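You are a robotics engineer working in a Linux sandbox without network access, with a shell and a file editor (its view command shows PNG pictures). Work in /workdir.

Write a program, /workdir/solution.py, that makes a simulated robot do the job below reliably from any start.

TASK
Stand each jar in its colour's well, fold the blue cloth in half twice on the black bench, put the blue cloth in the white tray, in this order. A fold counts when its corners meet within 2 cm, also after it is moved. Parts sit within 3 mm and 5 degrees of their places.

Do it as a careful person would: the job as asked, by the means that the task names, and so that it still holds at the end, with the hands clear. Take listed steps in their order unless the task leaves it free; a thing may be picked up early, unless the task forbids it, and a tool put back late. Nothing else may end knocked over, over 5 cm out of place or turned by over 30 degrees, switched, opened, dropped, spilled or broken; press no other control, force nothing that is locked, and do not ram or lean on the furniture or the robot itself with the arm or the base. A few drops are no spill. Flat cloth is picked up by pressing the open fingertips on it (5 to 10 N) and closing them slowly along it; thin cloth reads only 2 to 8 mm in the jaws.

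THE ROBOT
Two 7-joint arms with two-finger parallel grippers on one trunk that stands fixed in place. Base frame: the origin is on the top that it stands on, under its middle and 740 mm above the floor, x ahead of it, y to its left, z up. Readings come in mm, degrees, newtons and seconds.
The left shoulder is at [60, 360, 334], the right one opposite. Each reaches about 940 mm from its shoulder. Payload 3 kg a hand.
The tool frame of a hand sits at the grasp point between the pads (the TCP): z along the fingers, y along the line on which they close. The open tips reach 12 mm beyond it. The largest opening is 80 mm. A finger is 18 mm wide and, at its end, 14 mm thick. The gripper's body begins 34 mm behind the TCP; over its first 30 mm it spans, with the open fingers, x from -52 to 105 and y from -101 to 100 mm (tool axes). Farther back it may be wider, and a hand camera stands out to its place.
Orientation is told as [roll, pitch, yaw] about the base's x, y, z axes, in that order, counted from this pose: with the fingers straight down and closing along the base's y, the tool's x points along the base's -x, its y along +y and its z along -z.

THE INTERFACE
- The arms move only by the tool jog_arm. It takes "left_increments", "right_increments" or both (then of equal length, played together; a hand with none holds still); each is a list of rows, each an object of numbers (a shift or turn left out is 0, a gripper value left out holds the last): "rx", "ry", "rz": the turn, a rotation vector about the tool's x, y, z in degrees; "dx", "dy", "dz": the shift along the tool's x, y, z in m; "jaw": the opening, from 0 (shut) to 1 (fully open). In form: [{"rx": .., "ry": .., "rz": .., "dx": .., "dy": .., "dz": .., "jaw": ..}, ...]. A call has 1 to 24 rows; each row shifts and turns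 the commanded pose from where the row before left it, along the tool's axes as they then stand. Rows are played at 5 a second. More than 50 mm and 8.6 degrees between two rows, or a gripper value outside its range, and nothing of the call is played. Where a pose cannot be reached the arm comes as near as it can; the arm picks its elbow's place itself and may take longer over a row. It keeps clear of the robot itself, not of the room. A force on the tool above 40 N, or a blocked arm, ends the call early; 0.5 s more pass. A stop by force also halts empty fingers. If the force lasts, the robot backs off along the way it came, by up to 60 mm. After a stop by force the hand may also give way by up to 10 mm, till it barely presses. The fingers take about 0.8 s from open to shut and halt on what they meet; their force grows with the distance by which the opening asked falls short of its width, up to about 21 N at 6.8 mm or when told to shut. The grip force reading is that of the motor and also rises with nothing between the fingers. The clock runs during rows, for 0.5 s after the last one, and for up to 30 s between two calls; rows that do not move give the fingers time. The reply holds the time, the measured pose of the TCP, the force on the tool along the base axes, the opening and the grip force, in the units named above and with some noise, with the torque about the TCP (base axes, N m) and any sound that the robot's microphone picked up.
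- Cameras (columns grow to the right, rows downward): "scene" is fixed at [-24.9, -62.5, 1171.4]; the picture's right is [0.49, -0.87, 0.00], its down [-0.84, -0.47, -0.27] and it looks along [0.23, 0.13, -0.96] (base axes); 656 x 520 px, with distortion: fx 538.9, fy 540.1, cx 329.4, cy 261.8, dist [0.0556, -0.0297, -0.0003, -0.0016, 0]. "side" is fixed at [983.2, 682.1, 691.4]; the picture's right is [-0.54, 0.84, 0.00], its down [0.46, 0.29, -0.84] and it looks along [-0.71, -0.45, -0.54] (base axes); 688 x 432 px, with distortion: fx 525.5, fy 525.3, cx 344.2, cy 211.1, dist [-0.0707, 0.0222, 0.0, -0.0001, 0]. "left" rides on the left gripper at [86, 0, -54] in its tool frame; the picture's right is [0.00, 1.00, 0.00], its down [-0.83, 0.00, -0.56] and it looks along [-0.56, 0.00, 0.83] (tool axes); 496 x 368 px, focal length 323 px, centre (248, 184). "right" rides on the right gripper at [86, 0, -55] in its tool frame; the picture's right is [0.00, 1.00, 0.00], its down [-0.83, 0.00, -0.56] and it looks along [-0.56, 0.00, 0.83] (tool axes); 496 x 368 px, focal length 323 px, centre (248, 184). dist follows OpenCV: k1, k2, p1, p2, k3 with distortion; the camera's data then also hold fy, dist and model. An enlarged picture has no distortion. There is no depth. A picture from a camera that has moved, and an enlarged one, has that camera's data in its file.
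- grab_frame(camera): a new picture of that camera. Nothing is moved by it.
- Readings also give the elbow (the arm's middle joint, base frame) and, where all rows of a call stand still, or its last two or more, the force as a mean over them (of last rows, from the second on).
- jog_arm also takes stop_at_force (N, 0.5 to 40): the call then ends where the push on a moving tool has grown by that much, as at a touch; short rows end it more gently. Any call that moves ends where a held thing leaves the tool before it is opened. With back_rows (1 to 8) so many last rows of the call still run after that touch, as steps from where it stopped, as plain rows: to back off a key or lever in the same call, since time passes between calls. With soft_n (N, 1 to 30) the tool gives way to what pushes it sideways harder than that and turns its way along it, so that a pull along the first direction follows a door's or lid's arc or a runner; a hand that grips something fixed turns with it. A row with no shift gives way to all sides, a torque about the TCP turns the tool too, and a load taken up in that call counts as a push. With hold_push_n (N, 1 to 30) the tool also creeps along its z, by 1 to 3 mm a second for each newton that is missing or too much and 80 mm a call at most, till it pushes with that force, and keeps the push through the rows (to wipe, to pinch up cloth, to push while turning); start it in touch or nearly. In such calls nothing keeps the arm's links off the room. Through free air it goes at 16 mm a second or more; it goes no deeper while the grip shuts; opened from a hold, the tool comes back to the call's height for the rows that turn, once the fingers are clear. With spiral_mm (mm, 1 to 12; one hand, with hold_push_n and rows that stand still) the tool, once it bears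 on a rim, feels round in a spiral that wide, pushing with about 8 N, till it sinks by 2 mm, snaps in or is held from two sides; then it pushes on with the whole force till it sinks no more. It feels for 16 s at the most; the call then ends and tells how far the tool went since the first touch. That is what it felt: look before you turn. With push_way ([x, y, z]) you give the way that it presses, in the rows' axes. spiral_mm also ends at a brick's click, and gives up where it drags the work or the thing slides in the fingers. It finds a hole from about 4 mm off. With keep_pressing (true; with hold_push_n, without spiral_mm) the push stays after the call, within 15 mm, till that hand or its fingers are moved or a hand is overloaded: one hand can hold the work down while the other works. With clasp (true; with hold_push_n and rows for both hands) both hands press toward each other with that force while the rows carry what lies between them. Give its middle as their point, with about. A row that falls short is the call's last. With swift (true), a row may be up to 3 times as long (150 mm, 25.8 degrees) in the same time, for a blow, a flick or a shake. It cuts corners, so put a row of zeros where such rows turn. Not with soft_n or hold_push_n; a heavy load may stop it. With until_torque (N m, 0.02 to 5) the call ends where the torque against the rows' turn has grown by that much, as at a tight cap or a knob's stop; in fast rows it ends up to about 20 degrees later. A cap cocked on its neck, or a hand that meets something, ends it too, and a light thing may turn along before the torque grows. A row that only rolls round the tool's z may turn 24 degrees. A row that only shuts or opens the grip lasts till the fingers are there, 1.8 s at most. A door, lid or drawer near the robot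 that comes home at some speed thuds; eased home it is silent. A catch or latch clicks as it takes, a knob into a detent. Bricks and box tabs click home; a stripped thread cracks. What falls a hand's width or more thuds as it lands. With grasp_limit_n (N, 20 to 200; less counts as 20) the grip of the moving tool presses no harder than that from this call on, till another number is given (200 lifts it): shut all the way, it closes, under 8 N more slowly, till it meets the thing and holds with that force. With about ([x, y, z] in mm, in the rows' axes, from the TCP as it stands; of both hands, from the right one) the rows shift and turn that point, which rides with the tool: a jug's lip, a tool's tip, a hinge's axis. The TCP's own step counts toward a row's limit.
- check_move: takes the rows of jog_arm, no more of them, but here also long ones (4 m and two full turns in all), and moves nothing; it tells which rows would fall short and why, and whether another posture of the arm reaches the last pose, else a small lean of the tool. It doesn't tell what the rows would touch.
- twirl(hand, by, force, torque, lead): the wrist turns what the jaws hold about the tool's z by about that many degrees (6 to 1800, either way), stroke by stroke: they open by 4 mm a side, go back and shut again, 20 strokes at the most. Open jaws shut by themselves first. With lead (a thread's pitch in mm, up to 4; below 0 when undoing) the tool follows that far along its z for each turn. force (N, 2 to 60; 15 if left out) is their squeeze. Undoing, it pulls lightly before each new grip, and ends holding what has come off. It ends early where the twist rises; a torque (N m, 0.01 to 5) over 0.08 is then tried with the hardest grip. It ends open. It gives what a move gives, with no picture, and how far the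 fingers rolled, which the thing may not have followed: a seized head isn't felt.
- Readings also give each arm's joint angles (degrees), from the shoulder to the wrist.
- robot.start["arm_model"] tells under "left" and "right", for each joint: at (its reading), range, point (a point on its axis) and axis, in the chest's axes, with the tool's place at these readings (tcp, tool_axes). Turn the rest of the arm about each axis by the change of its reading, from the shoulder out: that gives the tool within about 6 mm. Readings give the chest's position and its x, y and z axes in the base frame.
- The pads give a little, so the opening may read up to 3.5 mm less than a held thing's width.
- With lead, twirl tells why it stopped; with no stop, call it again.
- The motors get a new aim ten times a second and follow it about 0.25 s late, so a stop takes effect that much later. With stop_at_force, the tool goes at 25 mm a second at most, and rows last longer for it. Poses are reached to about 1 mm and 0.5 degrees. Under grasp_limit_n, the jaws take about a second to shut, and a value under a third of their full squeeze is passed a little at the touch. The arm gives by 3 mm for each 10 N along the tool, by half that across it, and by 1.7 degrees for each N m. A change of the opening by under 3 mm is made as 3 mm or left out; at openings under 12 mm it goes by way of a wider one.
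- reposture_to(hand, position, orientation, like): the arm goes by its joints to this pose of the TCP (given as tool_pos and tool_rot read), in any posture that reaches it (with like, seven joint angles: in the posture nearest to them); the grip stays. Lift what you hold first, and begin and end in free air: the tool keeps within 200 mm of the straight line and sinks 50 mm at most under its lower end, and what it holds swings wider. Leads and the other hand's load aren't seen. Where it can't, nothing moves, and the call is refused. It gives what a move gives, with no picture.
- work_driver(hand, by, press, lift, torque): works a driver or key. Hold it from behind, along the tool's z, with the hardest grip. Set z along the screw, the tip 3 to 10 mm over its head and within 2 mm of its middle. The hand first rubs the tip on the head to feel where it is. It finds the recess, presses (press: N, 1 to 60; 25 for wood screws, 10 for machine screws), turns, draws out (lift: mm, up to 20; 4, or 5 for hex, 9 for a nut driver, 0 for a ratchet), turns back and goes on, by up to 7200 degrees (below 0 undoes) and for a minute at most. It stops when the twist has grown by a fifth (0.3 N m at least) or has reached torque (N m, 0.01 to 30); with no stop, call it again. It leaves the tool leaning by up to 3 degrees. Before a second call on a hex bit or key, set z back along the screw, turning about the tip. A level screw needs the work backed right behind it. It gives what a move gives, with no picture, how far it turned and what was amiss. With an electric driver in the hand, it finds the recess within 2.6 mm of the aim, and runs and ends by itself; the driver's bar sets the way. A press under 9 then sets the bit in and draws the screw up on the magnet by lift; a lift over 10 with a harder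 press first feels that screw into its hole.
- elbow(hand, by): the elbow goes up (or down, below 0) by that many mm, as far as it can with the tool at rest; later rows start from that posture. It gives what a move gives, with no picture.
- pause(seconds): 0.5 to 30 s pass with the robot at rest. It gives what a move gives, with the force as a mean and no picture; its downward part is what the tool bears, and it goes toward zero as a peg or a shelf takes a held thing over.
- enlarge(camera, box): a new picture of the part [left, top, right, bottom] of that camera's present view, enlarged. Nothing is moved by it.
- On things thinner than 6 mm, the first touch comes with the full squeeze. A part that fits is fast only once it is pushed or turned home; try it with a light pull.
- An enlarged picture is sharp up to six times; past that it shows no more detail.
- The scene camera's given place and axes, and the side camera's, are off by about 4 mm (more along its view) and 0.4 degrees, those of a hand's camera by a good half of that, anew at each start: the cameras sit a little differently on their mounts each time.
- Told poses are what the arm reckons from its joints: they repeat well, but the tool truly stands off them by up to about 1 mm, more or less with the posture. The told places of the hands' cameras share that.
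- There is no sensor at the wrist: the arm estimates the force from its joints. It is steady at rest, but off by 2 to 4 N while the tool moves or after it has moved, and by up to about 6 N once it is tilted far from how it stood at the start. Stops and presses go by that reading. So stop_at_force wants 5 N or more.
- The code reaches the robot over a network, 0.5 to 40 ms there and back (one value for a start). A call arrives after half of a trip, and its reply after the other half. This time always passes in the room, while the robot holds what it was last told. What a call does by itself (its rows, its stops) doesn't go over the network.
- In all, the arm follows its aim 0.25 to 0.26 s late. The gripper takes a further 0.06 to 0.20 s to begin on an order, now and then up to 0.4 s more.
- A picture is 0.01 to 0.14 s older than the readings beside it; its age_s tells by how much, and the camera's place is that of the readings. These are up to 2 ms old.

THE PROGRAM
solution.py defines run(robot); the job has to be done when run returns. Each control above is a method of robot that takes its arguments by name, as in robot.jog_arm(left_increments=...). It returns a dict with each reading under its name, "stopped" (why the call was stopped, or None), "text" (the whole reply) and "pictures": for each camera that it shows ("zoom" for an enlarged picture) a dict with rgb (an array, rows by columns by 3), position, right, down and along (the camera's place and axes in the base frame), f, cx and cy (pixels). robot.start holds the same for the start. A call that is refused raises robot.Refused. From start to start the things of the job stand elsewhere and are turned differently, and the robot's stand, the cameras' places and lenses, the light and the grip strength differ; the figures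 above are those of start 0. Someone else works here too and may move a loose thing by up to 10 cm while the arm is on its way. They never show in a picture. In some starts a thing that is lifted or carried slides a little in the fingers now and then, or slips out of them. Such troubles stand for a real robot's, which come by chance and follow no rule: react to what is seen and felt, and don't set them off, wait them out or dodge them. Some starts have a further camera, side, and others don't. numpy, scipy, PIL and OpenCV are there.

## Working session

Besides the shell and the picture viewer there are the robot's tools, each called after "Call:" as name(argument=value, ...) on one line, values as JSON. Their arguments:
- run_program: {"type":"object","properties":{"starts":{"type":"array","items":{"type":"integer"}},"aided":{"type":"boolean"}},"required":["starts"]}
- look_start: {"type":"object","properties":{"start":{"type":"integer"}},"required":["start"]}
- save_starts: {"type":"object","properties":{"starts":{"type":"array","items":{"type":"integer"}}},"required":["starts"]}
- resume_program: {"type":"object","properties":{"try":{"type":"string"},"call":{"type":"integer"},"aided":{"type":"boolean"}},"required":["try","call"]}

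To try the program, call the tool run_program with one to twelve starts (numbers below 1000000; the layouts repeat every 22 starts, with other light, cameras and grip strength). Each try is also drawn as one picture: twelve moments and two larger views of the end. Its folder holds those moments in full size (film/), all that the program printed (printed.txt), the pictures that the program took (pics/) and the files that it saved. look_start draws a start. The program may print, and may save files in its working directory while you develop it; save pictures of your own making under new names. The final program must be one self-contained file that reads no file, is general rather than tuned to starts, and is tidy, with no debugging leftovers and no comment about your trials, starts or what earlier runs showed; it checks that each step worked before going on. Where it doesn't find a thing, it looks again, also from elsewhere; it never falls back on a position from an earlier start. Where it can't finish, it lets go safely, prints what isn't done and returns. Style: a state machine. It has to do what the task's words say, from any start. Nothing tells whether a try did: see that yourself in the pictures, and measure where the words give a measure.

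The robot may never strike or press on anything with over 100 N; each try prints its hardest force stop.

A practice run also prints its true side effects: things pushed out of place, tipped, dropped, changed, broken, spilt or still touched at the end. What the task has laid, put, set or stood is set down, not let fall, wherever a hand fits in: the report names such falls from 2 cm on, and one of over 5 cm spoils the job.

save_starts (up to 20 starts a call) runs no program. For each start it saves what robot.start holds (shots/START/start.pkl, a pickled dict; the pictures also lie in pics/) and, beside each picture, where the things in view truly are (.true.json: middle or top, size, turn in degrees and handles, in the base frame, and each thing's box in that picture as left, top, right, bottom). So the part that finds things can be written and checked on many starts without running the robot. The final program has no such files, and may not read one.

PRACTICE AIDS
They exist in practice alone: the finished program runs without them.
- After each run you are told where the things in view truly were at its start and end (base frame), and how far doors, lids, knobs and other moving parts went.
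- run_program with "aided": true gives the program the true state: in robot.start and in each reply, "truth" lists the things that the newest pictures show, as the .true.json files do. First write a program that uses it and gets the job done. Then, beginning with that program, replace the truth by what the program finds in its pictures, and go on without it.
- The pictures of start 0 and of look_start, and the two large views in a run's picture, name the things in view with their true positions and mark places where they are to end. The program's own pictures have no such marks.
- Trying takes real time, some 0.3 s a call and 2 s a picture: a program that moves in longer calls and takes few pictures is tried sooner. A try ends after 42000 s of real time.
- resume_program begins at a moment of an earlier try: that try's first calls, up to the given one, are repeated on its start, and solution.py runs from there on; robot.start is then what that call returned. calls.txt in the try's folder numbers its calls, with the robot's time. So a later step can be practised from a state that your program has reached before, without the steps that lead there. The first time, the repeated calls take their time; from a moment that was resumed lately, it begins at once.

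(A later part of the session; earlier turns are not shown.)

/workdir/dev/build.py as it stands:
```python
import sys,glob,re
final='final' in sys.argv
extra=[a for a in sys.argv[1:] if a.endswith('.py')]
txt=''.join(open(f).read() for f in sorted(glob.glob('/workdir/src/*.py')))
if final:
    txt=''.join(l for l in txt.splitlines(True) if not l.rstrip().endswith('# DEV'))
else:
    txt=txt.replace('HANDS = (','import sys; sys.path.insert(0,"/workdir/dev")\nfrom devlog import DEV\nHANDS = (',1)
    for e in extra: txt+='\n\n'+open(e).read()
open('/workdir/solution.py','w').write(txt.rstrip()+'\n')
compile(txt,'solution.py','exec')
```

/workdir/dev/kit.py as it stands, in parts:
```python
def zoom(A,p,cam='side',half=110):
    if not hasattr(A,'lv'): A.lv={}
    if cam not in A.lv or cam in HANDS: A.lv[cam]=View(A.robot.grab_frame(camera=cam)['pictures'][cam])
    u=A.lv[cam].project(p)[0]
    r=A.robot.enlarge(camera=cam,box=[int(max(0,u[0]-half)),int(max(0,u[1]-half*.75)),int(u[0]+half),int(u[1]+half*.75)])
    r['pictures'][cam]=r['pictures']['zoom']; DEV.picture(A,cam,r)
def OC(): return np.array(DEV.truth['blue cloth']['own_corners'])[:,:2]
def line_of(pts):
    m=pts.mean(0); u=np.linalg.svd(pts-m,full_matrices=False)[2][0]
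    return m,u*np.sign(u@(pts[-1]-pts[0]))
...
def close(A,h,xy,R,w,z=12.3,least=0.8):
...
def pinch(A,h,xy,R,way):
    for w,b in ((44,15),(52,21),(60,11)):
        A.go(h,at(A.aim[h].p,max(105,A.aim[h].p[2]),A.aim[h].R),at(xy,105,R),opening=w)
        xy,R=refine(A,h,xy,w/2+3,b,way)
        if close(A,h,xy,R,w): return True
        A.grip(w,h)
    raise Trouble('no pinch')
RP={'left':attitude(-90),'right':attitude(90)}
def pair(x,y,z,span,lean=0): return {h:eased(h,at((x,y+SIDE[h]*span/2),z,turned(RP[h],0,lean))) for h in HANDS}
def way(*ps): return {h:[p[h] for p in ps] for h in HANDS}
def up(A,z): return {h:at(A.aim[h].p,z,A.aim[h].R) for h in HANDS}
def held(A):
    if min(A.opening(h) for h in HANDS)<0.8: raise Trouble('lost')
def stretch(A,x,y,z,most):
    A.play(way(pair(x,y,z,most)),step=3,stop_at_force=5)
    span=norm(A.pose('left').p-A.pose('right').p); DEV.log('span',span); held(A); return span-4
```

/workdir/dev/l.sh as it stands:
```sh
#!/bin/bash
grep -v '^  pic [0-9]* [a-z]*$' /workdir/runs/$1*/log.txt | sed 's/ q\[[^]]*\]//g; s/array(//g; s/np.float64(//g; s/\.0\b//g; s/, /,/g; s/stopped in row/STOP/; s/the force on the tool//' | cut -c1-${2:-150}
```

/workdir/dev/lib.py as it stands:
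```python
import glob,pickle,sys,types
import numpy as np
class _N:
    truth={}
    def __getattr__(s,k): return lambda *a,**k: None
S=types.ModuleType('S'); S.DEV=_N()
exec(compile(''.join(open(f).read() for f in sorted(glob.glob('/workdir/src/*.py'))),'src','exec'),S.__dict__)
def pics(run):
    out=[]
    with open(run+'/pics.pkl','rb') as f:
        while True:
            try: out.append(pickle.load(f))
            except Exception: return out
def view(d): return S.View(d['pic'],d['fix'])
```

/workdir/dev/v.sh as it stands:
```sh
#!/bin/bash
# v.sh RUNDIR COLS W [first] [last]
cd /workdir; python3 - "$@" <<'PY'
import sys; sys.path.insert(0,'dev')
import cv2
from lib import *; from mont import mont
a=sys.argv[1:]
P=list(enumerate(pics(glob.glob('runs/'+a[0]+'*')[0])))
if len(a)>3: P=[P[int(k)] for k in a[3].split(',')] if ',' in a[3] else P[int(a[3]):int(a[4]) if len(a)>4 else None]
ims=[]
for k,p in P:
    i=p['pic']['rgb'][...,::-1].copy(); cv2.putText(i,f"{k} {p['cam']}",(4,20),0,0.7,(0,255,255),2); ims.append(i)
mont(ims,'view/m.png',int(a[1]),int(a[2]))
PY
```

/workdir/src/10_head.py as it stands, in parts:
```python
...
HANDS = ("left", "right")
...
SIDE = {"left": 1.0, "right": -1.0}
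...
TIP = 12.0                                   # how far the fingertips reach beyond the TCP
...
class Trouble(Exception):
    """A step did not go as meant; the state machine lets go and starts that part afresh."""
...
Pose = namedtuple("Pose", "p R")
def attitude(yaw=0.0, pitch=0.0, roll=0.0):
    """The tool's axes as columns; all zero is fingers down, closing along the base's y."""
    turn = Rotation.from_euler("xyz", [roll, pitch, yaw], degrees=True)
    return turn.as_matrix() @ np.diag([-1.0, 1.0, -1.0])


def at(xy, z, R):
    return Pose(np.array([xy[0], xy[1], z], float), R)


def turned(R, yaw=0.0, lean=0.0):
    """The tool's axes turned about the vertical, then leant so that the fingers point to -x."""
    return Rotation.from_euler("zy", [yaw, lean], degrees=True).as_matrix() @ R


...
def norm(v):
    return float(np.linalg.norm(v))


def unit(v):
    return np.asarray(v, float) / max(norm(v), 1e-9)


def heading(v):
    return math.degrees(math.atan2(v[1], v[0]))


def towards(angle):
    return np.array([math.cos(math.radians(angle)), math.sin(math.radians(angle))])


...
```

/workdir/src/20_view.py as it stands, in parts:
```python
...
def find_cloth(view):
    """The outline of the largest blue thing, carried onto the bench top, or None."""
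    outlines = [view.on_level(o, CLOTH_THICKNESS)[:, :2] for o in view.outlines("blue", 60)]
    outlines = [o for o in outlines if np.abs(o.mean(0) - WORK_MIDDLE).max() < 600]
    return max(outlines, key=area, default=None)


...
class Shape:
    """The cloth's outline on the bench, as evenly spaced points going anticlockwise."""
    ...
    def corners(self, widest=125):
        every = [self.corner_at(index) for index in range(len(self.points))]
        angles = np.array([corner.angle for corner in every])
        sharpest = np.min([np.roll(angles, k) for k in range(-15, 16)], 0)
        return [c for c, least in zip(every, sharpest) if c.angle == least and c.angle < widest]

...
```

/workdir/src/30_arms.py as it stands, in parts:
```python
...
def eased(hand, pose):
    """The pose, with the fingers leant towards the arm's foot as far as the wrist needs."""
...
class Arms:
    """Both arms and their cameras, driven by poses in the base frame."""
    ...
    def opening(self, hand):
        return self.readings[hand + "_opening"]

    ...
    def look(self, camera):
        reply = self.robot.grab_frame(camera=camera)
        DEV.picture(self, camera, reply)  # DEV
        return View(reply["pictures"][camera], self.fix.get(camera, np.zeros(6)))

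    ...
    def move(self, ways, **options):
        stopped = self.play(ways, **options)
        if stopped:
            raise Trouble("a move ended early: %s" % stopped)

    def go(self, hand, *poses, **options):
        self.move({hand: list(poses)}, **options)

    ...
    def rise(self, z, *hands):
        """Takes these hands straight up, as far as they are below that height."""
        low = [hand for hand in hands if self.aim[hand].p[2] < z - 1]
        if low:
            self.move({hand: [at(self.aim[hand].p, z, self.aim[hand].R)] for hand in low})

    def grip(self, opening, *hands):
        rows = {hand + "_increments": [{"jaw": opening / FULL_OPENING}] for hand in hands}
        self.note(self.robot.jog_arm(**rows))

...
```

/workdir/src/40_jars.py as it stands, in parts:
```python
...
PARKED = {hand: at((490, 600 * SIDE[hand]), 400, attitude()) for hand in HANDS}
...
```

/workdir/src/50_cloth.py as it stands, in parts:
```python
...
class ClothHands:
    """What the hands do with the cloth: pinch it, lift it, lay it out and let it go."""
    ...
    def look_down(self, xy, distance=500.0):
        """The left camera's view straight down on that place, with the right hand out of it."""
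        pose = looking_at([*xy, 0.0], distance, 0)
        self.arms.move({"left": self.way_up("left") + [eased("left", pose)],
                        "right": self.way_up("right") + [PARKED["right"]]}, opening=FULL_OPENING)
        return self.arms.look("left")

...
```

View /workdir/view/m.png

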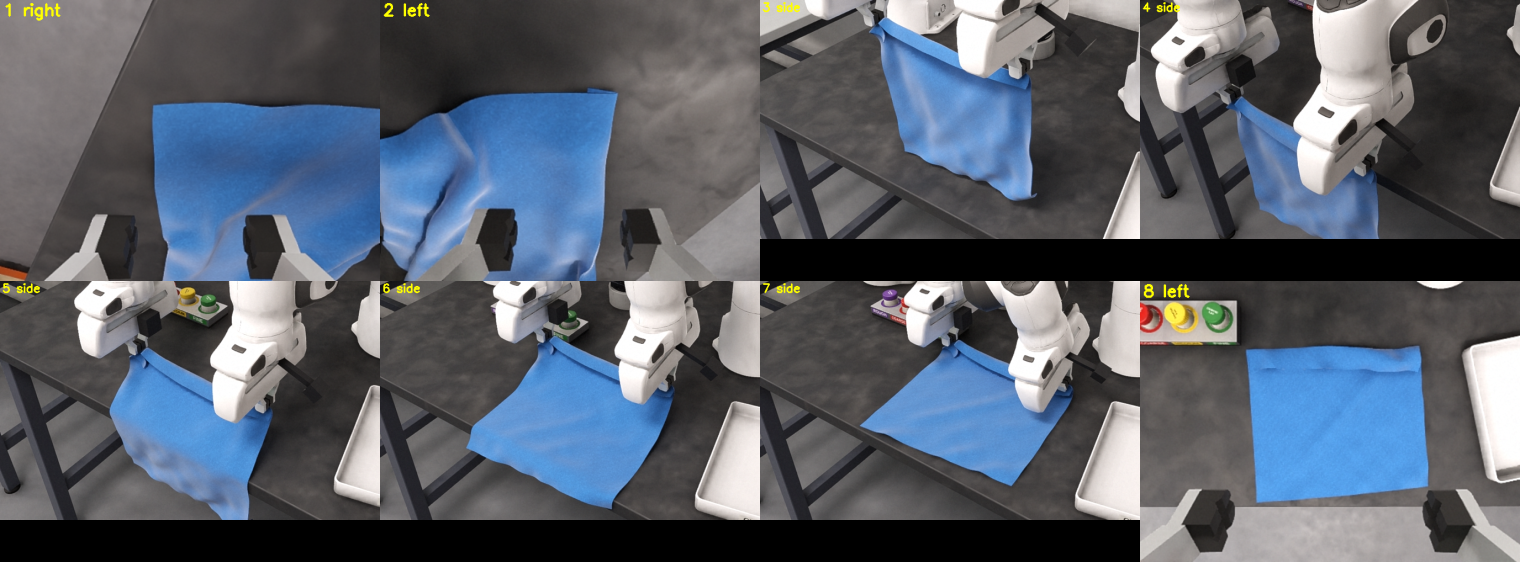

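```bash
cd /workdir; tail -3 runs/017_start0/calls.txt; cat > dev/x5.py <<'EOF'
def run(robot):
    A=Arms(robot); A.look('left'); H=ClothHands(A)
    oc=OC()
    A.go('left',at((480,320),250,attitude(-85)))
    pinch(A,'right',oc[0]+[-25,15],attitude(90),1)
    pinch(A,'left',oc[1]+[-25,-15],attitude(-85),-1)
    y=40
    A.move(way(up(A,120),pair(480,y,300,262)),step=40)
    span=stretch(A,480,y,300,280)
    zoom(A,[480,y,150],'side',130)
    A.move(way(pair(580,y,300,span),pair(580,y,125,span)),step=45); held(A)
    A.move(way(pair(315,y,125,span)),step=30); zoom(A,[430,y,50],'side',110)
    A.move(way(pair(315,y,125,span,-25))); A.look('left'); A.look('right')
    oc=OC(); x=(oc[2,0]+oc[3,0])/2; y=(oc[2,1]+oc[3,1])/2; f=x-148
    A.move(way(*[pair(f+100*np.sin(np.radians(a)),y,14+100*np.cos(np.radians(a)),span) for a in (0,30)]),step=20);  zoom(A,[430,y,50],'side',90)
    A.move(way(*[pair(f+100*np.sin(np.radians(a)),y,14+100*np.cos(np.radians(a)),span) for a in (55,80)]),step=20); zoom(A,[430,y,50],'side',90)
    A.look('right')
    A.grip(60,*HANDS); A.look('right'); A.rise(105,*HANDS)
    H.look_down((420,y),330)
EOF
python3 dev/build.py dev/kit.py dev/x5.py
```

```text
154 228.3 s jog_arm
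155 232.6 s jog_arm
156 232.6 s grab_frame
```

Call:
resume_program(try="017_start0", call=155, aided=true)

```text
start 0: the program ran to its end; ended at 279 s after 34 calls; force stops 0; side effects: none; picture: runs/018_start0/film.png
truly, at the start (base frame, mm): rough paste jar middle [458.0, -19.0, 22.0], turned 77.0 degrees; coarse paste jar middle [306.0, 77.0, 22.0], turned -15.0 degrees; medium paste jar middle [220.0, -320.0, 22.0], turned -169.0 degrees; fine paste jar middle [330.0, -69.0, 22.0], turned 76.0 degrees; blue cloth middle [294.0, 280.0, 19.0], its own corners [[286.0, 163.0, 1.0], [239.0, 288.0, 1.0], [284.0, 389.0, 1.0], [322.0, 305.0, 61.0]], 26% lying open; black bench top [150.0, 200.0, 0.0], turned 90.0 degrees; tray top [339.0, 538.0, 4.0], turned 101.0 degrees; white tray middle [339.0, 538.0, 15.0], turned 101.0 degrees; paste holder middle [200.0, -120.0, 12.0], turned 90.0 degrees
truly, at the end (base frame, mm): rough paste jar middle [195.0, -210.0, 28.0], turned 62.0 degrees; coarse paste jar middle [196.0, -150.0, 28.0], turned -30.0 degrees; medium paste jar middle [196.0, -90.0, 28.0], turned -154.0 degrees; fine paste jar middle [196.0, -30.0, 28.0], turned 64.0 degrees; blue cloth middle [436.0, 38.0, 3.0], its own corners [[475.0, -115.0, 8.0], [463.0, 152.0, 2.0], [512.0, 193.0, 6.0], [511.0, -119.0, 1.0]], 53% lying open; black bench top [150.0, 200.0, 0.0], turned 90.0 degrees; tray top [339.0, 538.0, 4.0], turned 101.0 degrees; paste holder middle [200.0, -120.0, 12.0], turned 90.0 degrees
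```

```bash
cd /workdir; dev/l.sh 018 | grep -v '^  t.*o[0-9.]* $'; dev/v.sh 018 4 380 1
```

```text
  pic 0 left [[521,27,1],[491,338,1],[285,317,7],[281,17,5]] 22 0.84
pinched right [495.2  40.3] 44 2.4 2.2
  pic 2 left [[495,28,22],[498,328,1],[284,308,10],[301,8,5]] 27 0.82
pinched left [474.4 313. ] 44 12.9 2
span 278.901093579785
  pic 3 side [[480,-111,286],[493,171,263],[470,199,11],[474,-108,10]] 307 0.12
  pic 4 side [[315,-110,113],[329,168,89],[515,194,6],[514,-117,1]] 129 0.7
WARN posture left -146 [-24,-45.4,88.2,167.6,62.5,36.3,-88.8] [315.3,177,124.7]
  pic 5 left [[320,-110,114],[324,159,84],[515,194,7],[513,-117,1]] 132 0.68
  pic 6 right [[321,-110,114],[324,159,84],[515,194,7],[513,-117,1]] 132 0.68
  pic 7 side [[416,-112,88],[421,153,62],[515,194,6],[514,-118,1]] 106 0.52
  pic 8 side [[464,-112,19],[463,151,2],[510,196,6],[514,-118,1]] 31 0.53
  pic 10 right [[475,-115,8],[463,152,2],[512,193,6],[511,-119,1]] 28 0.53
```

View /workdir/view/m.png

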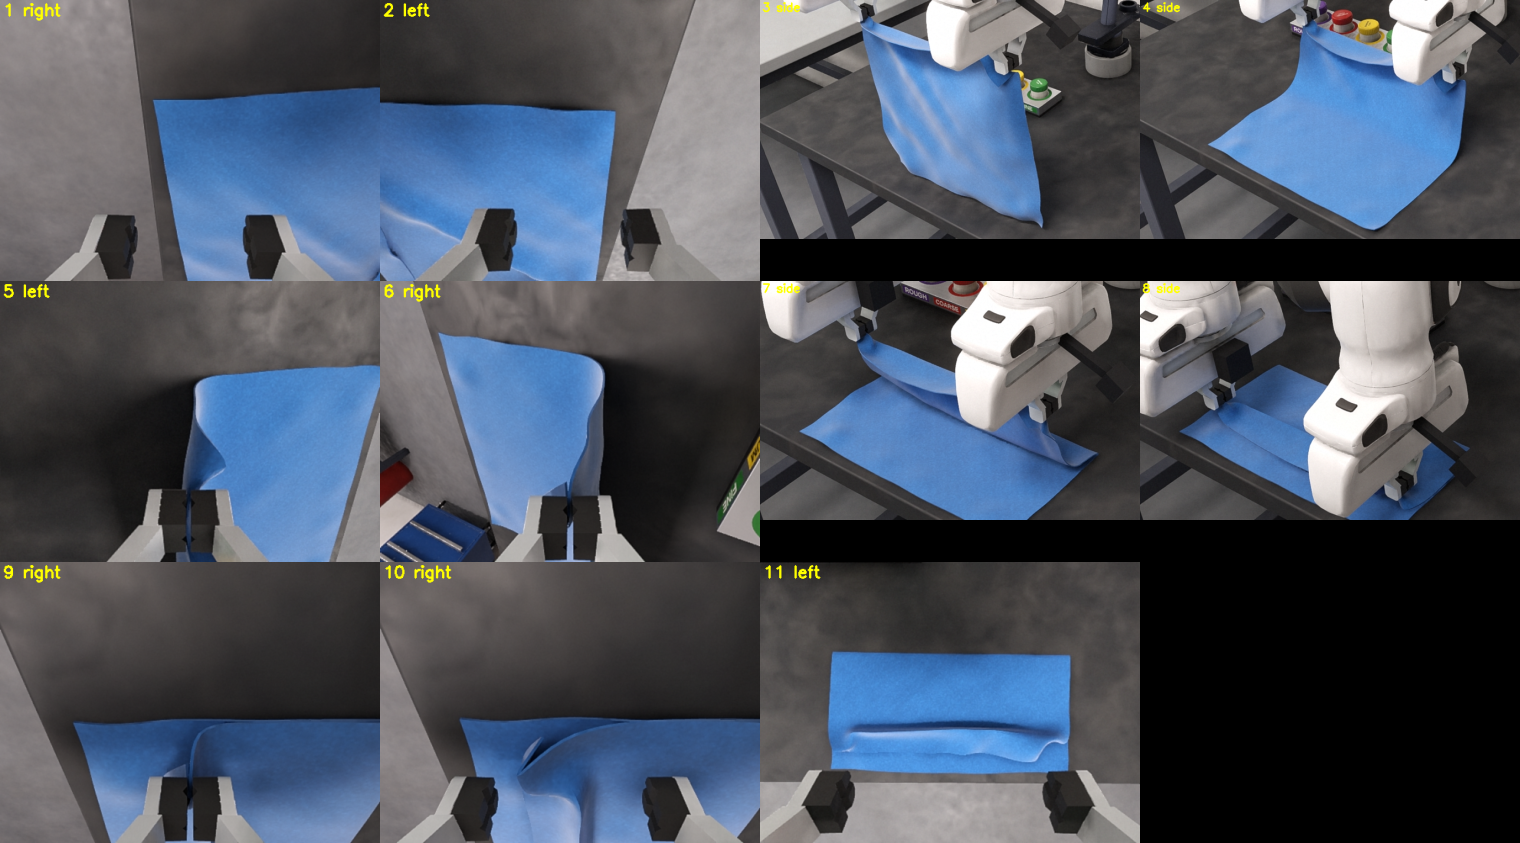

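```bash
cd /workdir; cat > dev/x5.py <<'EOF'
def midpinch(A,h,xy,R,side,least=0.8,tries=((48,0),(56,6),(64,-4))):
    for w,b in tries:
        A.go(h,at(A.aim[h].p,max(70,A.aim[h].p[2]),A.aim[h].R),at(xy+b*side,70,R),opening=w)
        ok=close(A,h,xy+b*side,R,w,least=least); A.look(h)
        if ok: return
        A.grip(w,h)
    raise Trouble('no pinch')
def run(robot):
    A=Arms(robot); A.look('left'); H=ClothHands(A)
    oc=OC(); u=unit(oc[1]-oc[0]); n=np.array([-u[1],u[0]])
    A.go('left',at((480,320),250,attitude(-85)))
    midpinch(A,'right',oc[0]+150*n+16*u,attitude(heading(u)),u)
    midpinch(A,'left',oc[1]+150*n-16*u,attitude(heading(u)-180),-u)
    y=40
    A.move(way(up(A,100),pair(450,y,175,270)),step=30)
    span=stretch(A,450,y,175,280)
    zoom(A,[450,y,100],'side',110); A.look('right')
    A.move(way(pair(545,y,175,span),pair(545,y,110,span)),step=30); held(A); zoom(A,[500,y,50],'side',110)
    A.move(way(pair(420,y,50,span,-15),pair(380,y,30,span,-20)),step=25); zoom(A,[430,y,50],'side',110); A.look('right')
    A.grip(60,*HANDS); A.look('right'); A.rise(105,*HANDS)
    H.look_down((420,y),330)
EOF
python3 dev/build.py dev/kit.py dev/x5.py
```

```text
(no output)
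```

Call:
resume_program(try="017_start0", call=155, aided=true)

```text
start 0: the program ran to its end; ended at 289 s after 36 calls; force stops 0; side effects: none; picture: runs/019_start0/film.png
truly, at the start (base frame, mm): rough paste jar middle [458.0, -19.0, 22.0], turned 77.0 degrees; coarse paste jar middle [306.0, 77.0, 22.0], turned -15.0 degrees; medium paste jar middle [220.0, -320.0, 22.0], turned -169.0 degrees; fine paste jar middle [330.0, -69.0, 22.0], turned 76.0 degrees; blue cloth middle [294.0, 280.0, 19.0], its own corners [[286.0, 163.0, 1.0], [239.0, 288.0, 1.0], [284.0, 389.0, 1.0], [322.0, 305.0, 61.0]], 26% lying open; black bench top [150.0, 200.0, 0.0], turned 90.0 degrees; tray top [339.0, 538.0, 4.0], turned 101.0 degrees; white tray middle [339.0, 538.0, 15.0], turned 101.0 degrees; paste holder middle [200.0, -120.0, 12.0], turned 90.0 degrees
truly, at the end (base frame, mm): rough paste jar middle [195.0, -210.0, 28.0], turned 62.0 degrees; coarse paste jar middle [196.0, -150.0, 28.0], turned -30.0 degrees; medium paste jar middle [196.0, -90.0, 28.0], turned -154.0 degrees; fine paste jar middle [196.0, -30.0, 28.0], turned 64.0 degrees; blue cloth middle [447.0, 38.0, 3.0], its own corners [[520.0, -121.0, 3.0], [500.0, 192.0, 3.0], [523.0, 194.0, 3.0], [518.0, -120.0, 1.0]], 52% lying open; black bench top [150.0, 200.0, 0.0], turned 90.0 degrees; tray top [339.0, 538.0, 4.0], turned 101.0 degrees; paste holder middle [200.0, -120.0, 12.0], turned 90.0 degrees
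```

```bash
cd /workdir; dev/l.sh 019 | grep -v '^  t.*o[0-9.]* $'; dev/v.sh 019 4 380 1; tail -2 runs/019*/calls.txt
```

```text
  pic 0 left [[521,27,1],[491,338,1],[285,317,7],[281,17,5]] 22 0.84
pinched right [370.2  28.5] 48 0 0
  pic 1 right [[522,23,1],[493,329,1],[275,309,11],[288,9,6]] 19 0.85
pinched right [369.6  34.5] 56 2.7 2.7
  pic 2 right [[504,11,1],[493,326,1],[256,306,13],[319,6,6]] 40 0.81
pinched left [343.2 307.7] 48 6.2 2.7
  pic 3 left [[502,20,1],[464,332,1],[282,314,14],[317,10,6]] 40 0.73
span 279.10116445475467
  pic 4 side [[442,-116,24],[440,188,49],[434,195,29],[425,-114,28]] 179 0.13
  pic 5 right [[444,-116,23],[441,188,50],[434,195,29],[425,-113,28]] 179 0.13
  pic 6 side [[550,-118,-42],[540,191,-17],[535,196,-38],[531,-114,-39]] 114 0.11
  pic 7 side [[520,-121,3],[498,193,3],[521,195,3],[518,-120,1]] 34 0.49
  pic 9 right [[520,-121,3],[500,192,3],[523,194,3],[518,-120,1]] 25 0.52
190 288.9 s jog_arm
191 288.9 s grab_frame
```

View /workdir/view/m.png

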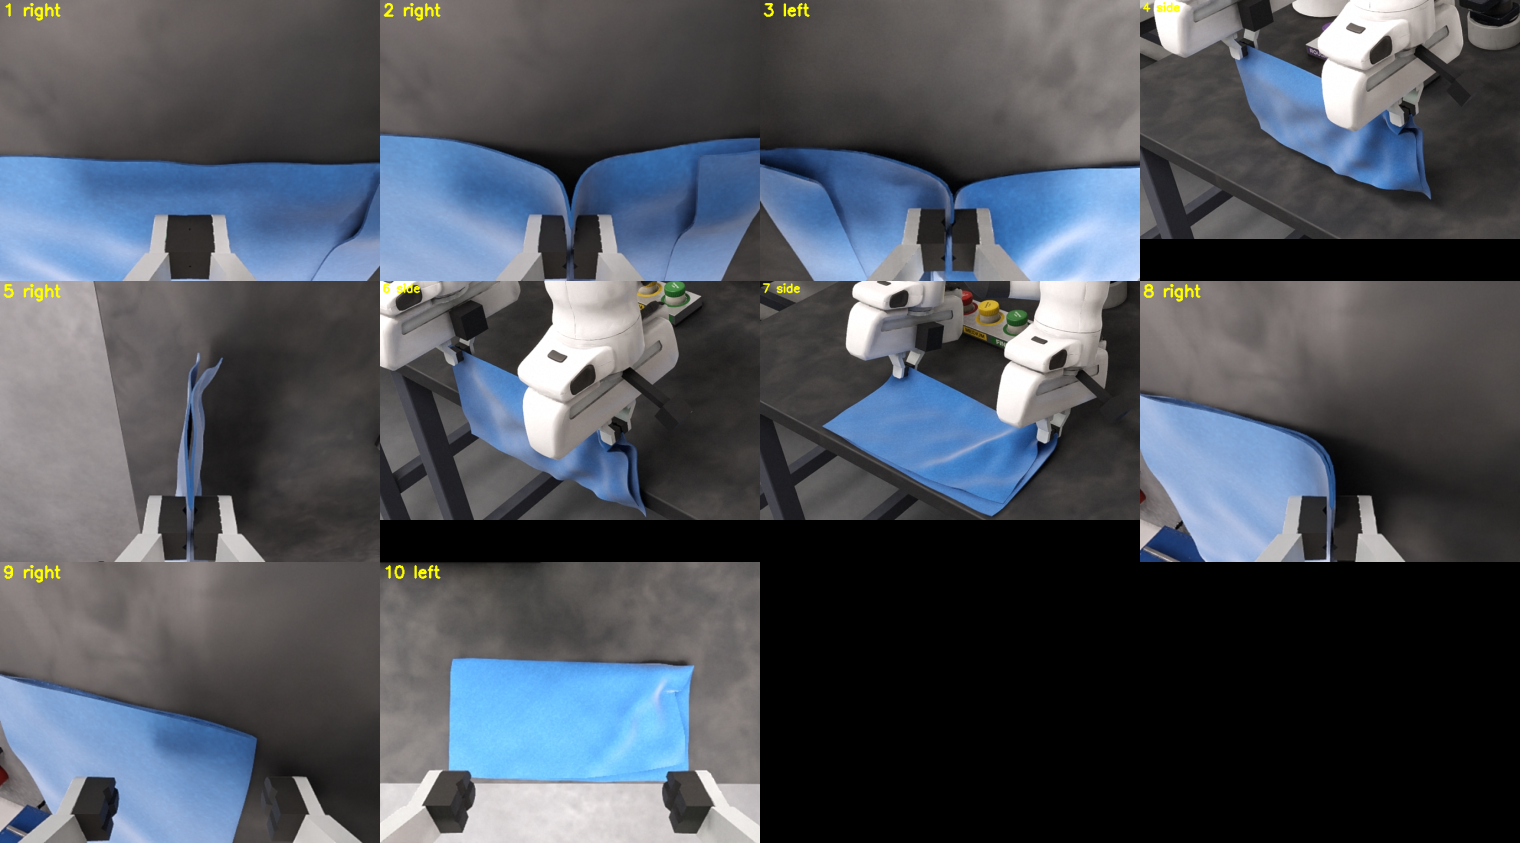

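```bash
cd /workdir; python3 - <<'EOF'
s=open('dev/x5.py').read()
open('dev/kit.py','a').write(s[:s.index('def run')])
EOF
cat > dev/x5.py <<'EOF'
def run(robot):
    A=Arms(robot); A.look('left'); H=ClothHands(A)
    A.go('left',PARKED['left'])
    oc=OC(); y=(oc[2,1]+oc[3,1])/2; h='right'
    R=attitude(180)
    midpinch(A,h,np.array([446,y]),R,np.array([1.,0]),least=3,tries=((52,0),(60,6),(68,-6)))
    R=attitude(90)
    A.go(h,at((446,y),110,A.aim[h].R),at((446,y),185,A.aim[h].R),step=30); zoom(A,[450,y,100],'side',90); A.look(h)
    A.go(h,at((450,y),185,R)); zoom(A,[450,y,100],'side',90)
    A.go(h,at((548,y),185,R),at((548,y),120,R),step=30); zoom(A,[500,y,50],'side',90)
    A.go(h,at((420,y),50,turned(R,0,-15)),at((370,y),30,turned(R,0,-20)),step=25); zoom(A,[430,y,50],'side',70); A.look(h)
    A.grip(60,h); A.look(h); A.rise(105,h)
    H.look_down((420,y),280)
EOF
python3 dev/build.py dev/kit.py dev/x5.py
```

```text
(no output)
```

Call:
resume_program(try="019_start0", call=190, aided=true)

```text
start 0: the program ran to its end; ended at 341 s after 31 calls; force stops 0; side effects: none; picture: runs/020_start0/film.png
truly, at the start (base frame, mm): rough paste jar middle [458.0, -19.0, 22.0], turned 77.0 degrees; coarse paste jar middle [306.0, 77.0, 22.0], turned -15.0 degrees; medium paste jar middle [220.0, -320.0, 22.0], turned -169.0 degrees; fine paste jar middle [330.0, -69.0, 22.0], turned 76.0 degrees; blue cloth middle [294.0, 280.0, 19.0], its own corners [[286.0, 163.0, 1.0], [239.0, 288.0, 1.0], [284.0, 389.0, 1.0], [322.0, 305.0, 61.0]], 26% lying open; black bench top [150.0, 200.0, 0.0], turned 90.0 degrees; tray top [339.0, 538.0, 4.0], turned 101.0 degrees; white tray middle [339.0, 538.0, 15.0], turned 101.0 degrees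; paste holder middle [200.0, -120.0, 12.0], turned 90.0 degrees
truly, at the end (base frame, mm): rough paste jar middle [195.0, -210.0, 28.0], turned 62.0 degrees; coarse paste jar middle [196.0, -150.0, 28.0], turned -30.0 degrees; medium paste jar middle [196.0, -90.0, 28.0], turned -154.0 degrees; fine paste jar middle [196.0, -30.0, 28.0], turned 64.0 degrees; blue cloth middle [424.0, 39.0, 10.0], its own corners [[443.0, -34.0, 1.0], [490.0, -22.0, 4.0], [510.0, -33.0, 4.0], [513.0, -21.0, 1.0]], 27% lying open; black bench top [150.0, 200.0, 0.0], turned 90.0 degrees; tray top [339.0, 538.0, 4.0], turned 101.0 degrees; paste holder middle [200.0, -120.0, 12.0], turned 90.0 degrees
```

```bash
cd /workdir; dev/l.sh 020 | grep -v '^  t.*o[0-9.]* $'; dev/v.sh 020 4 380 1; tail -2 runs/020*/calls.txt
```

```text
  pic 0 left [[520,-121,3],[500,192,3],[523,194,3],[518,-120,1]] 25 0.52
pinched right [446.  37.] 52 2.2 2.2
  pic 1 right [[519,-100,3],[502,177,3],[519,190,3],[513,-114,1]] 42 0.48
pinched right [452.  37.] 60 3.9 3.8
  pic 2 right [[520,-83,3],[506,154,3],[524,169,3],[514,-100,1]] 57 0.42
  pic 3 side [[508,3,52],[498,38,53],[507,28,30],[504,22,29]] 209 0.1
  pic 4 right [[508,4,52],[499,39,53],[507,29,30],[505,23,29]] 209 0.1
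  pic 5 side [[416,-22,52],[455,-13,52],[444,-20,29],[438,-18,28]] 209 0.1
  pic 6 side [[522,-31,1],[560,-16,-12],[550,-23,-34],[541,-19,-37]] 144 0.11
  pic 7 side [[443,-34,1],[490,-22,4],[509,-33,4],[513,-22,1]] 52 0.24
  pic 9 right [[443,-34,1],[490,-22,4],[510,-33,4],[513,-21,1]] 53 0.26
220 340.8 s jog_arm
221 340.8 s grab_frame
```

View /workdir/view/m.png

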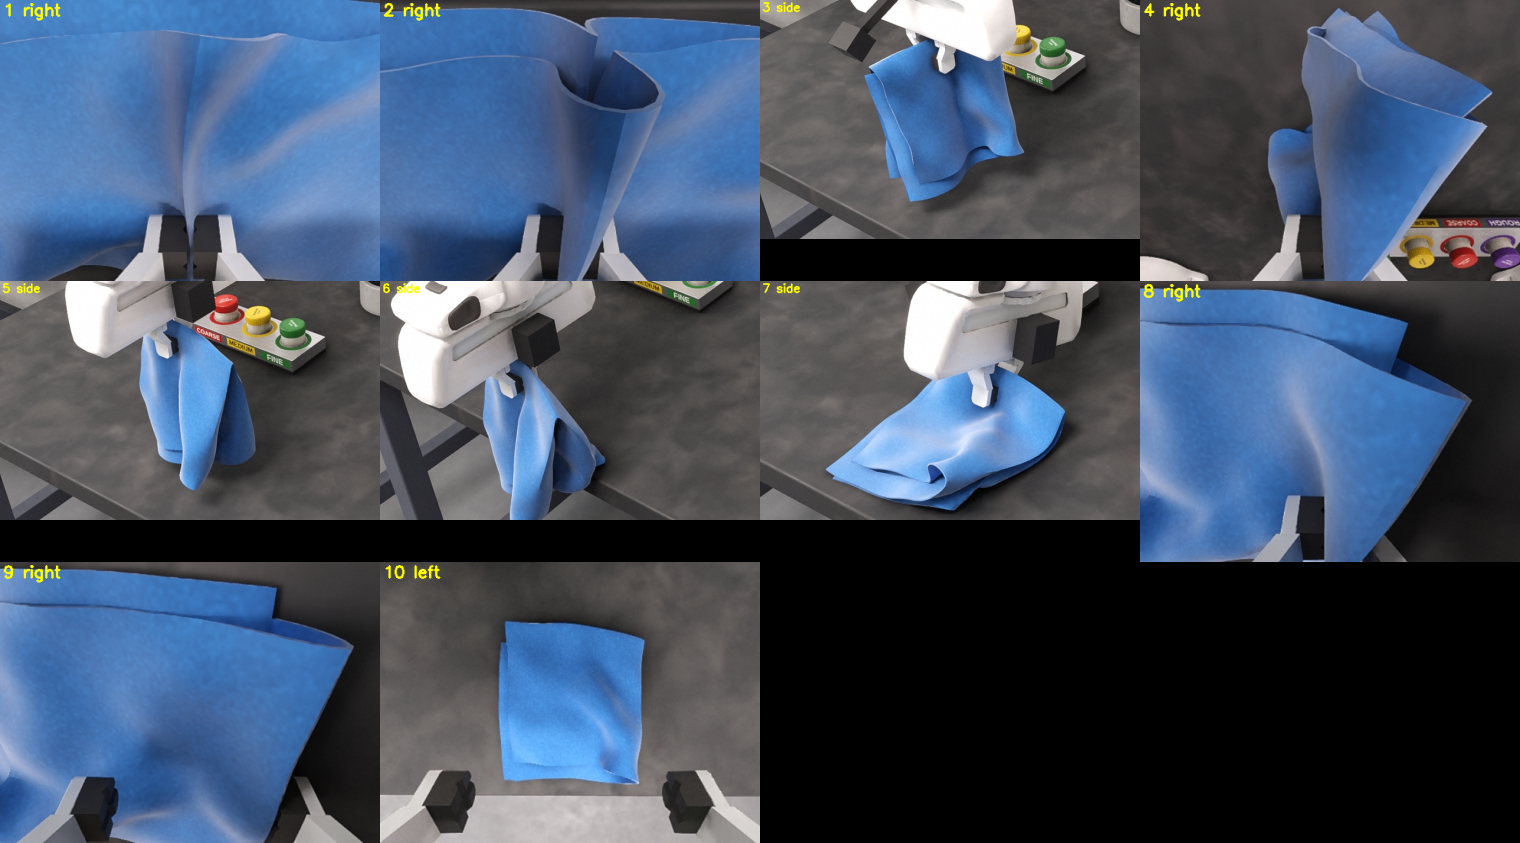

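```bash
cd /workdir; grep -h '"size' shots/0/*scene.true.json shots/0/pics/*scene.true.json 2>/dev/null | head -0; python3 - <<'EOF'
import sys; sys.path.insert(0,'dev')
from lib import *
P=pics('runs/017_start0')
print([t for t in P[-1]['truth'] if 'cloth' in t['name'] or 'bench' in t['name']])
sh=S.Shape(S.find_cloth(view(P[-1]))); print(sh.sides,[c.xy.round() for c in sh.corners()])
EOF
cat >> dev/kit.py <<'EOF'
def sidepinch(A,h,k,half,tries=((50,21),(56,15),(44,26),(60,20))):
    for w,b in tries:
        A.look(h); oc=OC(); u=unit(oc[1]-oc[0]); n=np.array([-u[1],u[0]])
        xy=oc[k]+half*n-SIDE[h]*16*u; R=attitude(heading(u)-90-90*SIDE[h])
        A.go(h,at(A.aim[h].p,max(105,A.aim[h].p[2]),A.aim[h].R),at(xy,105,R),opening=w)
        sh=Shape(find_cloth(A.look(h))); pts=sh.points[np.linalg.norm(sh.points-xy-SIDE[h]*16*u,axis=1)<40]
        m,e=line_of(pts); e*=np.sign(e@n); inw=np.array([-e[1],e[0]])*SIDE[h]
        c=OC()[k]; xy=m+e*(half-(m-c)@e)+b*inw; R=attitude(heading(e)-180-90*SIDE[h])
        ok=close(A,h,xy,R,w); A.look(h)
        if ok: return
        A.grip(w,h)
    raise Trouble('no pinch')
def pairx(x,y,z,span,head=0,lean=0):
    r=Rotation.from_euler('z',head-90,degrees=True).as_matrix()
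    return {h:eased(h,at(np.array([x,y])+SIDE[h]*span/2*towards(head),z,r@turned(RP[h],0,lean))) for h in HANDS}
EOF
cat > dev/x5.py <<'EOF'
def run(robot):
    A=Arms(robot); A.look('left'); H=ClothHands(A)
    A.go('left',at((480,320),250,attitude(-85)))
    sidepinch(A,'right',0,155); sidepinch(A,'left',1,155)
    A.move(way(up(A,100),pair(400,40,180,262)),step=30)
    span=stretch(A,400,40,180,274); A.look('left'); A.look('right')
    x=402
    A.move(way(pairx(x,-30,180,span,45),pairx(x,-110,180,span)),step=30); held(A); zoom(A,[400,-110,80],'side',90)
    A.move(way(pairx(x,-110,140,span),pairx(x,-50,132,span)),step=20); zoom(A,[400,-50,80],'side',90)
    A.move(way(pairx(x,60,45,span,0,-15),pairx(x,85,30,span,0,-20)),step=25); zoom(A,[400,0,50],'side',90)
    A.grip(60,*HANDS); A.rise(105,*HANDS)
    H.look_down((420,20),400)
EOF
python3 dev/build.py dev/kit.py dev/x5.py
```

```text
[{'name': 'blue cloth', 'centre': [359.0, 175.0, 3.0], 'corners': [[521.0, 27.0, 1.0], [491.0, 338.0, 1.0], [237.0, 321.0, 3.0], [245.0, 12.0, 10.0]], 'top_z': 22.0, 'own_corners': [[521.0, 27.0, 1.0], [491.0, 338.0, 1.0], [285.0, 317.0, 7.0], [281.0, 17.0, 5.0]], 'lies_open': 0.84}, {'name': 'black bench', 'top': [150.0, 200.0, 0.0], 'size': [1290.0, 750.0], 'yaw': 90.0}]
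[282.07550049 320.56188965] [array([240.,   8.]), array([518.,  26.]), array([489., 337.]), array([236., 323.])]
```

Call:
resume_program(try="017_start0", call=155, aided=true)

```text
start 0: the program ran to its end; ended at 284 s after 33 calls; force stops 0; side effects: none; picture: runs/021_start0/film.png
truly, at the start (base frame, mm): rough paste jar middle [458.0, -19.0, 22.0], turned 77.0 degrees; coarse paste jar middle [306.0, 77.0, 22.0], turned -15.0 degrees; medium paste jar middle [220.0, -320.0, 22.0], turned -169.0 degrees; fine paste jar middle [330.0, -69.0, 22.0], turned 76.0 degrees; blue cloth middle [294.0, 280.0, 19.0], its own corners [[286.0, 163.0, 1.0], [239.0, 288.0, 1.0], [284.0, 389.0, 1.0], [322.0, 305.0, 61.0]], 26% lying open; black bench top [150.0, 200.0, 0.0], turned 90.0 degrees; tray top [339.0, 538.0, 4.0], turned 101.0 degrees; white tray middle [339.0, 538.0, 15.0], turned 101.0 degrees; paste holder middle [200.0, -120.0, 12.0], turned 90.0 degrees
truly, at the end (base frame, mm): rough paste jar middle [195.0, -210.0, 28.0], turned 62.0 degrees; coarse paste jar middle [196.0, -150.0, 28.0], turned -30.0 degrees; medium paste jar middle [196.0, -90.0, 28.0], turned -154.0 degrees; fine paste jar middle [196.0, -30.0, 28.0], turned 64.0 degrees; blue cloth middle [399.0, 30.0, 2.0], its own corners [[236.0, -37.0, 10.0], [545.0, -53.0, -11.0], [543.0, 25.0, -18.0], [248.0, 31.0, 1.0]], 50% lying open; black bench top [150.0, 200.0, 0.0], turned 90.0 degrees; tray top [339.0, 538.0, 4.0], turned 101.0 degrees; paste holder middle [200.0, -120.0, 12.0], turned 90.0 degrees
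```

```bash
cd /workdir; dev/l.sh 021 | grep -v '^  t.*o[0-9.]* $'; dev/v.sh 021 4 380 -8; tail -2 runs/021*/calls.txt
```

```text
  pic 0 left [[521,27,1],[491,338,1],[285,317,7],[281,17,5]] 22 0.84
pinched right [365.2  38.5] 50 9.7 2.9
  pic 3 right [[480,-8,1],[502,306,1],[262,309,14],[317,12,5]] 42 0.78
pinched left [346.5 294.8] 50 3.9 2.7
  pic 6 left [[482,1,1],[477,316,1],[289,311,13],[316,13,5]] 44 0.72
span 274.20337342928514
  pic 7 left [[398,-131,56],[387,180,35],[388,193,32],[384,-113,31]] 187 0.12
  pic 8 right [[397,-131,56],[387,180,35],[389,193,32],[384,-113,32]] 187 0.12
  pic 9 side [[231,-109,54],[543,-105,35],[557,-107,32],[249,-92,32]] 187 0.12
  pic 10 side [[236,-89,10],[545,-95,-3],[553,-38,-10],[248,-36,1]] 139 0.18
  pic 11 side [[236,-35,11],[545,-53,-10],[544,25,-17],[248,31,1]] 37 0.47
  pic 12 left [[236,-37,10],[545,-53,-11],[543,25,-18],[248,31,1]] 14 0.5
187 284.4 s jog_arm
188 284.4 s grab_frame
```

View /workdir/view/m.png

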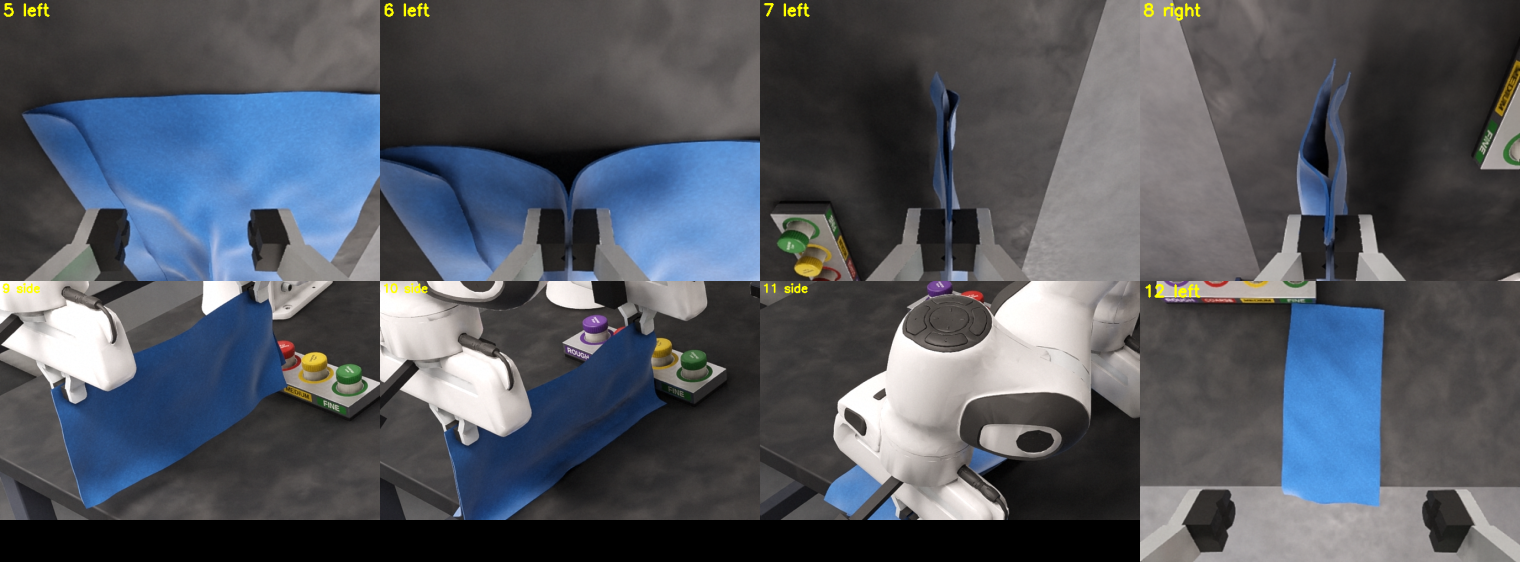

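```bash
cd /workdir; grep -n '' runs/018_start0/calls.txt | sed -n '168,176p'; grep -n 'span' -B2 runs/018_start0/log.txt | cut -c1-60
cat >> dev/kit.py <<'EOF'
EDGE=525.
def grasp_R(h,lean,toe=12):
    return turned(Rotation.from_euler('x',-SIDE[h]*toe,degrees=True).as_matrix()@RP[h],0,lean)
def tips(x,ys,z,lean,low=0):
    """poses by the place of the fingertips; low: half the opening, to place the lower fingertip"""
    out={}
    for h,y in ys.items():
        R=grasp_R(h,lean); down=R[:,1]*-np.sign(R[2,1]) if low else 0
        out[h]=Pose(np.array([x[h] if isinstance(x,dict) else x,y,z])-TIP*R[:,2]-low*down,R)
    return out
def wy(*ps): return {h:[p[h] for p in ps] for h in ps[0]}
def scoop(A,ys,lean=62):
    A.move(wy({h:at(A.aim[h].p,max(105,A.aim[h].p[2]),A.aim[h].R) for h in ys},tips(560,ys,120,lean),tips(575,ys,-42,lean,40)),opening=80)
    for h in ys: A.look(h)
    A.move(wy(tips(EDGE+5,ys,-42,lean,40)),step=12)
    A.move(wy(tips(EDGE+5,ys,1,lean,40)),step=12)
    for h in ys: A.look(h)
    for w in (28,16,6):
        A.grip(2*w,*ys); A.move(wy(tips(EDGE+5,ys,1,lean,w)),step=12)
    A.grip(0,*ys); DEV.log('scooped',[A.opening(h) for h in ys])
    for h in ys: A.look(h)
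EOF
cat > dev/x5.py <<'EOF'
def run(robot):
    A=Arms(robot); H=ClothHands(A); span=274; y=0
    A.move(way(pair(560,y,300,span),pair(560,y,200,span),pair(420,y,60,span),pair(288,y,45,span)),step=40)
    A.grip(50,*HANDS); H.look_down((420,y),450)
    oc=OC(); ys={'left':oc[2,1]-16,'right':oc[3,1]+16}
    A.go('left',at((480,300),250,attitude(-90)))
    scoop(A,ys); zoom(A,[530,0,0],'side',100)
    A.move(wy(tips(500,ys,130,30),tips(490,ys,310,0)),step=35); DEV.log([A.opening(h) for h in ys]); zoom(A,[490,0,150],'side',130)
    A.look('left'); A.look('right')
EOF
python3 dev/build.py dev/kit.py dev/x5.py
```

```text
168:168 255.3 s jog_arm
169:169 256.7 s jog_arm
170:170 259.8 s jog_arm
171:171 260.9 s jog_arm
172:172 260.9 s grab_frame
173:173 261.0 s enlarge
174:174 263.6 s jog_arm
175:175 266.7 s jog_arm
176:176 266.7 s enlarge
17-  t259.8 (26s) L [480,172,300][0,0,-90] F[0,0,0] o2.0 q[-
18-  t260.9 (10s) L [480,180,300][0,0,-90] F[0,-1,0] o2.0 q[
19:span 278.901093579785
```

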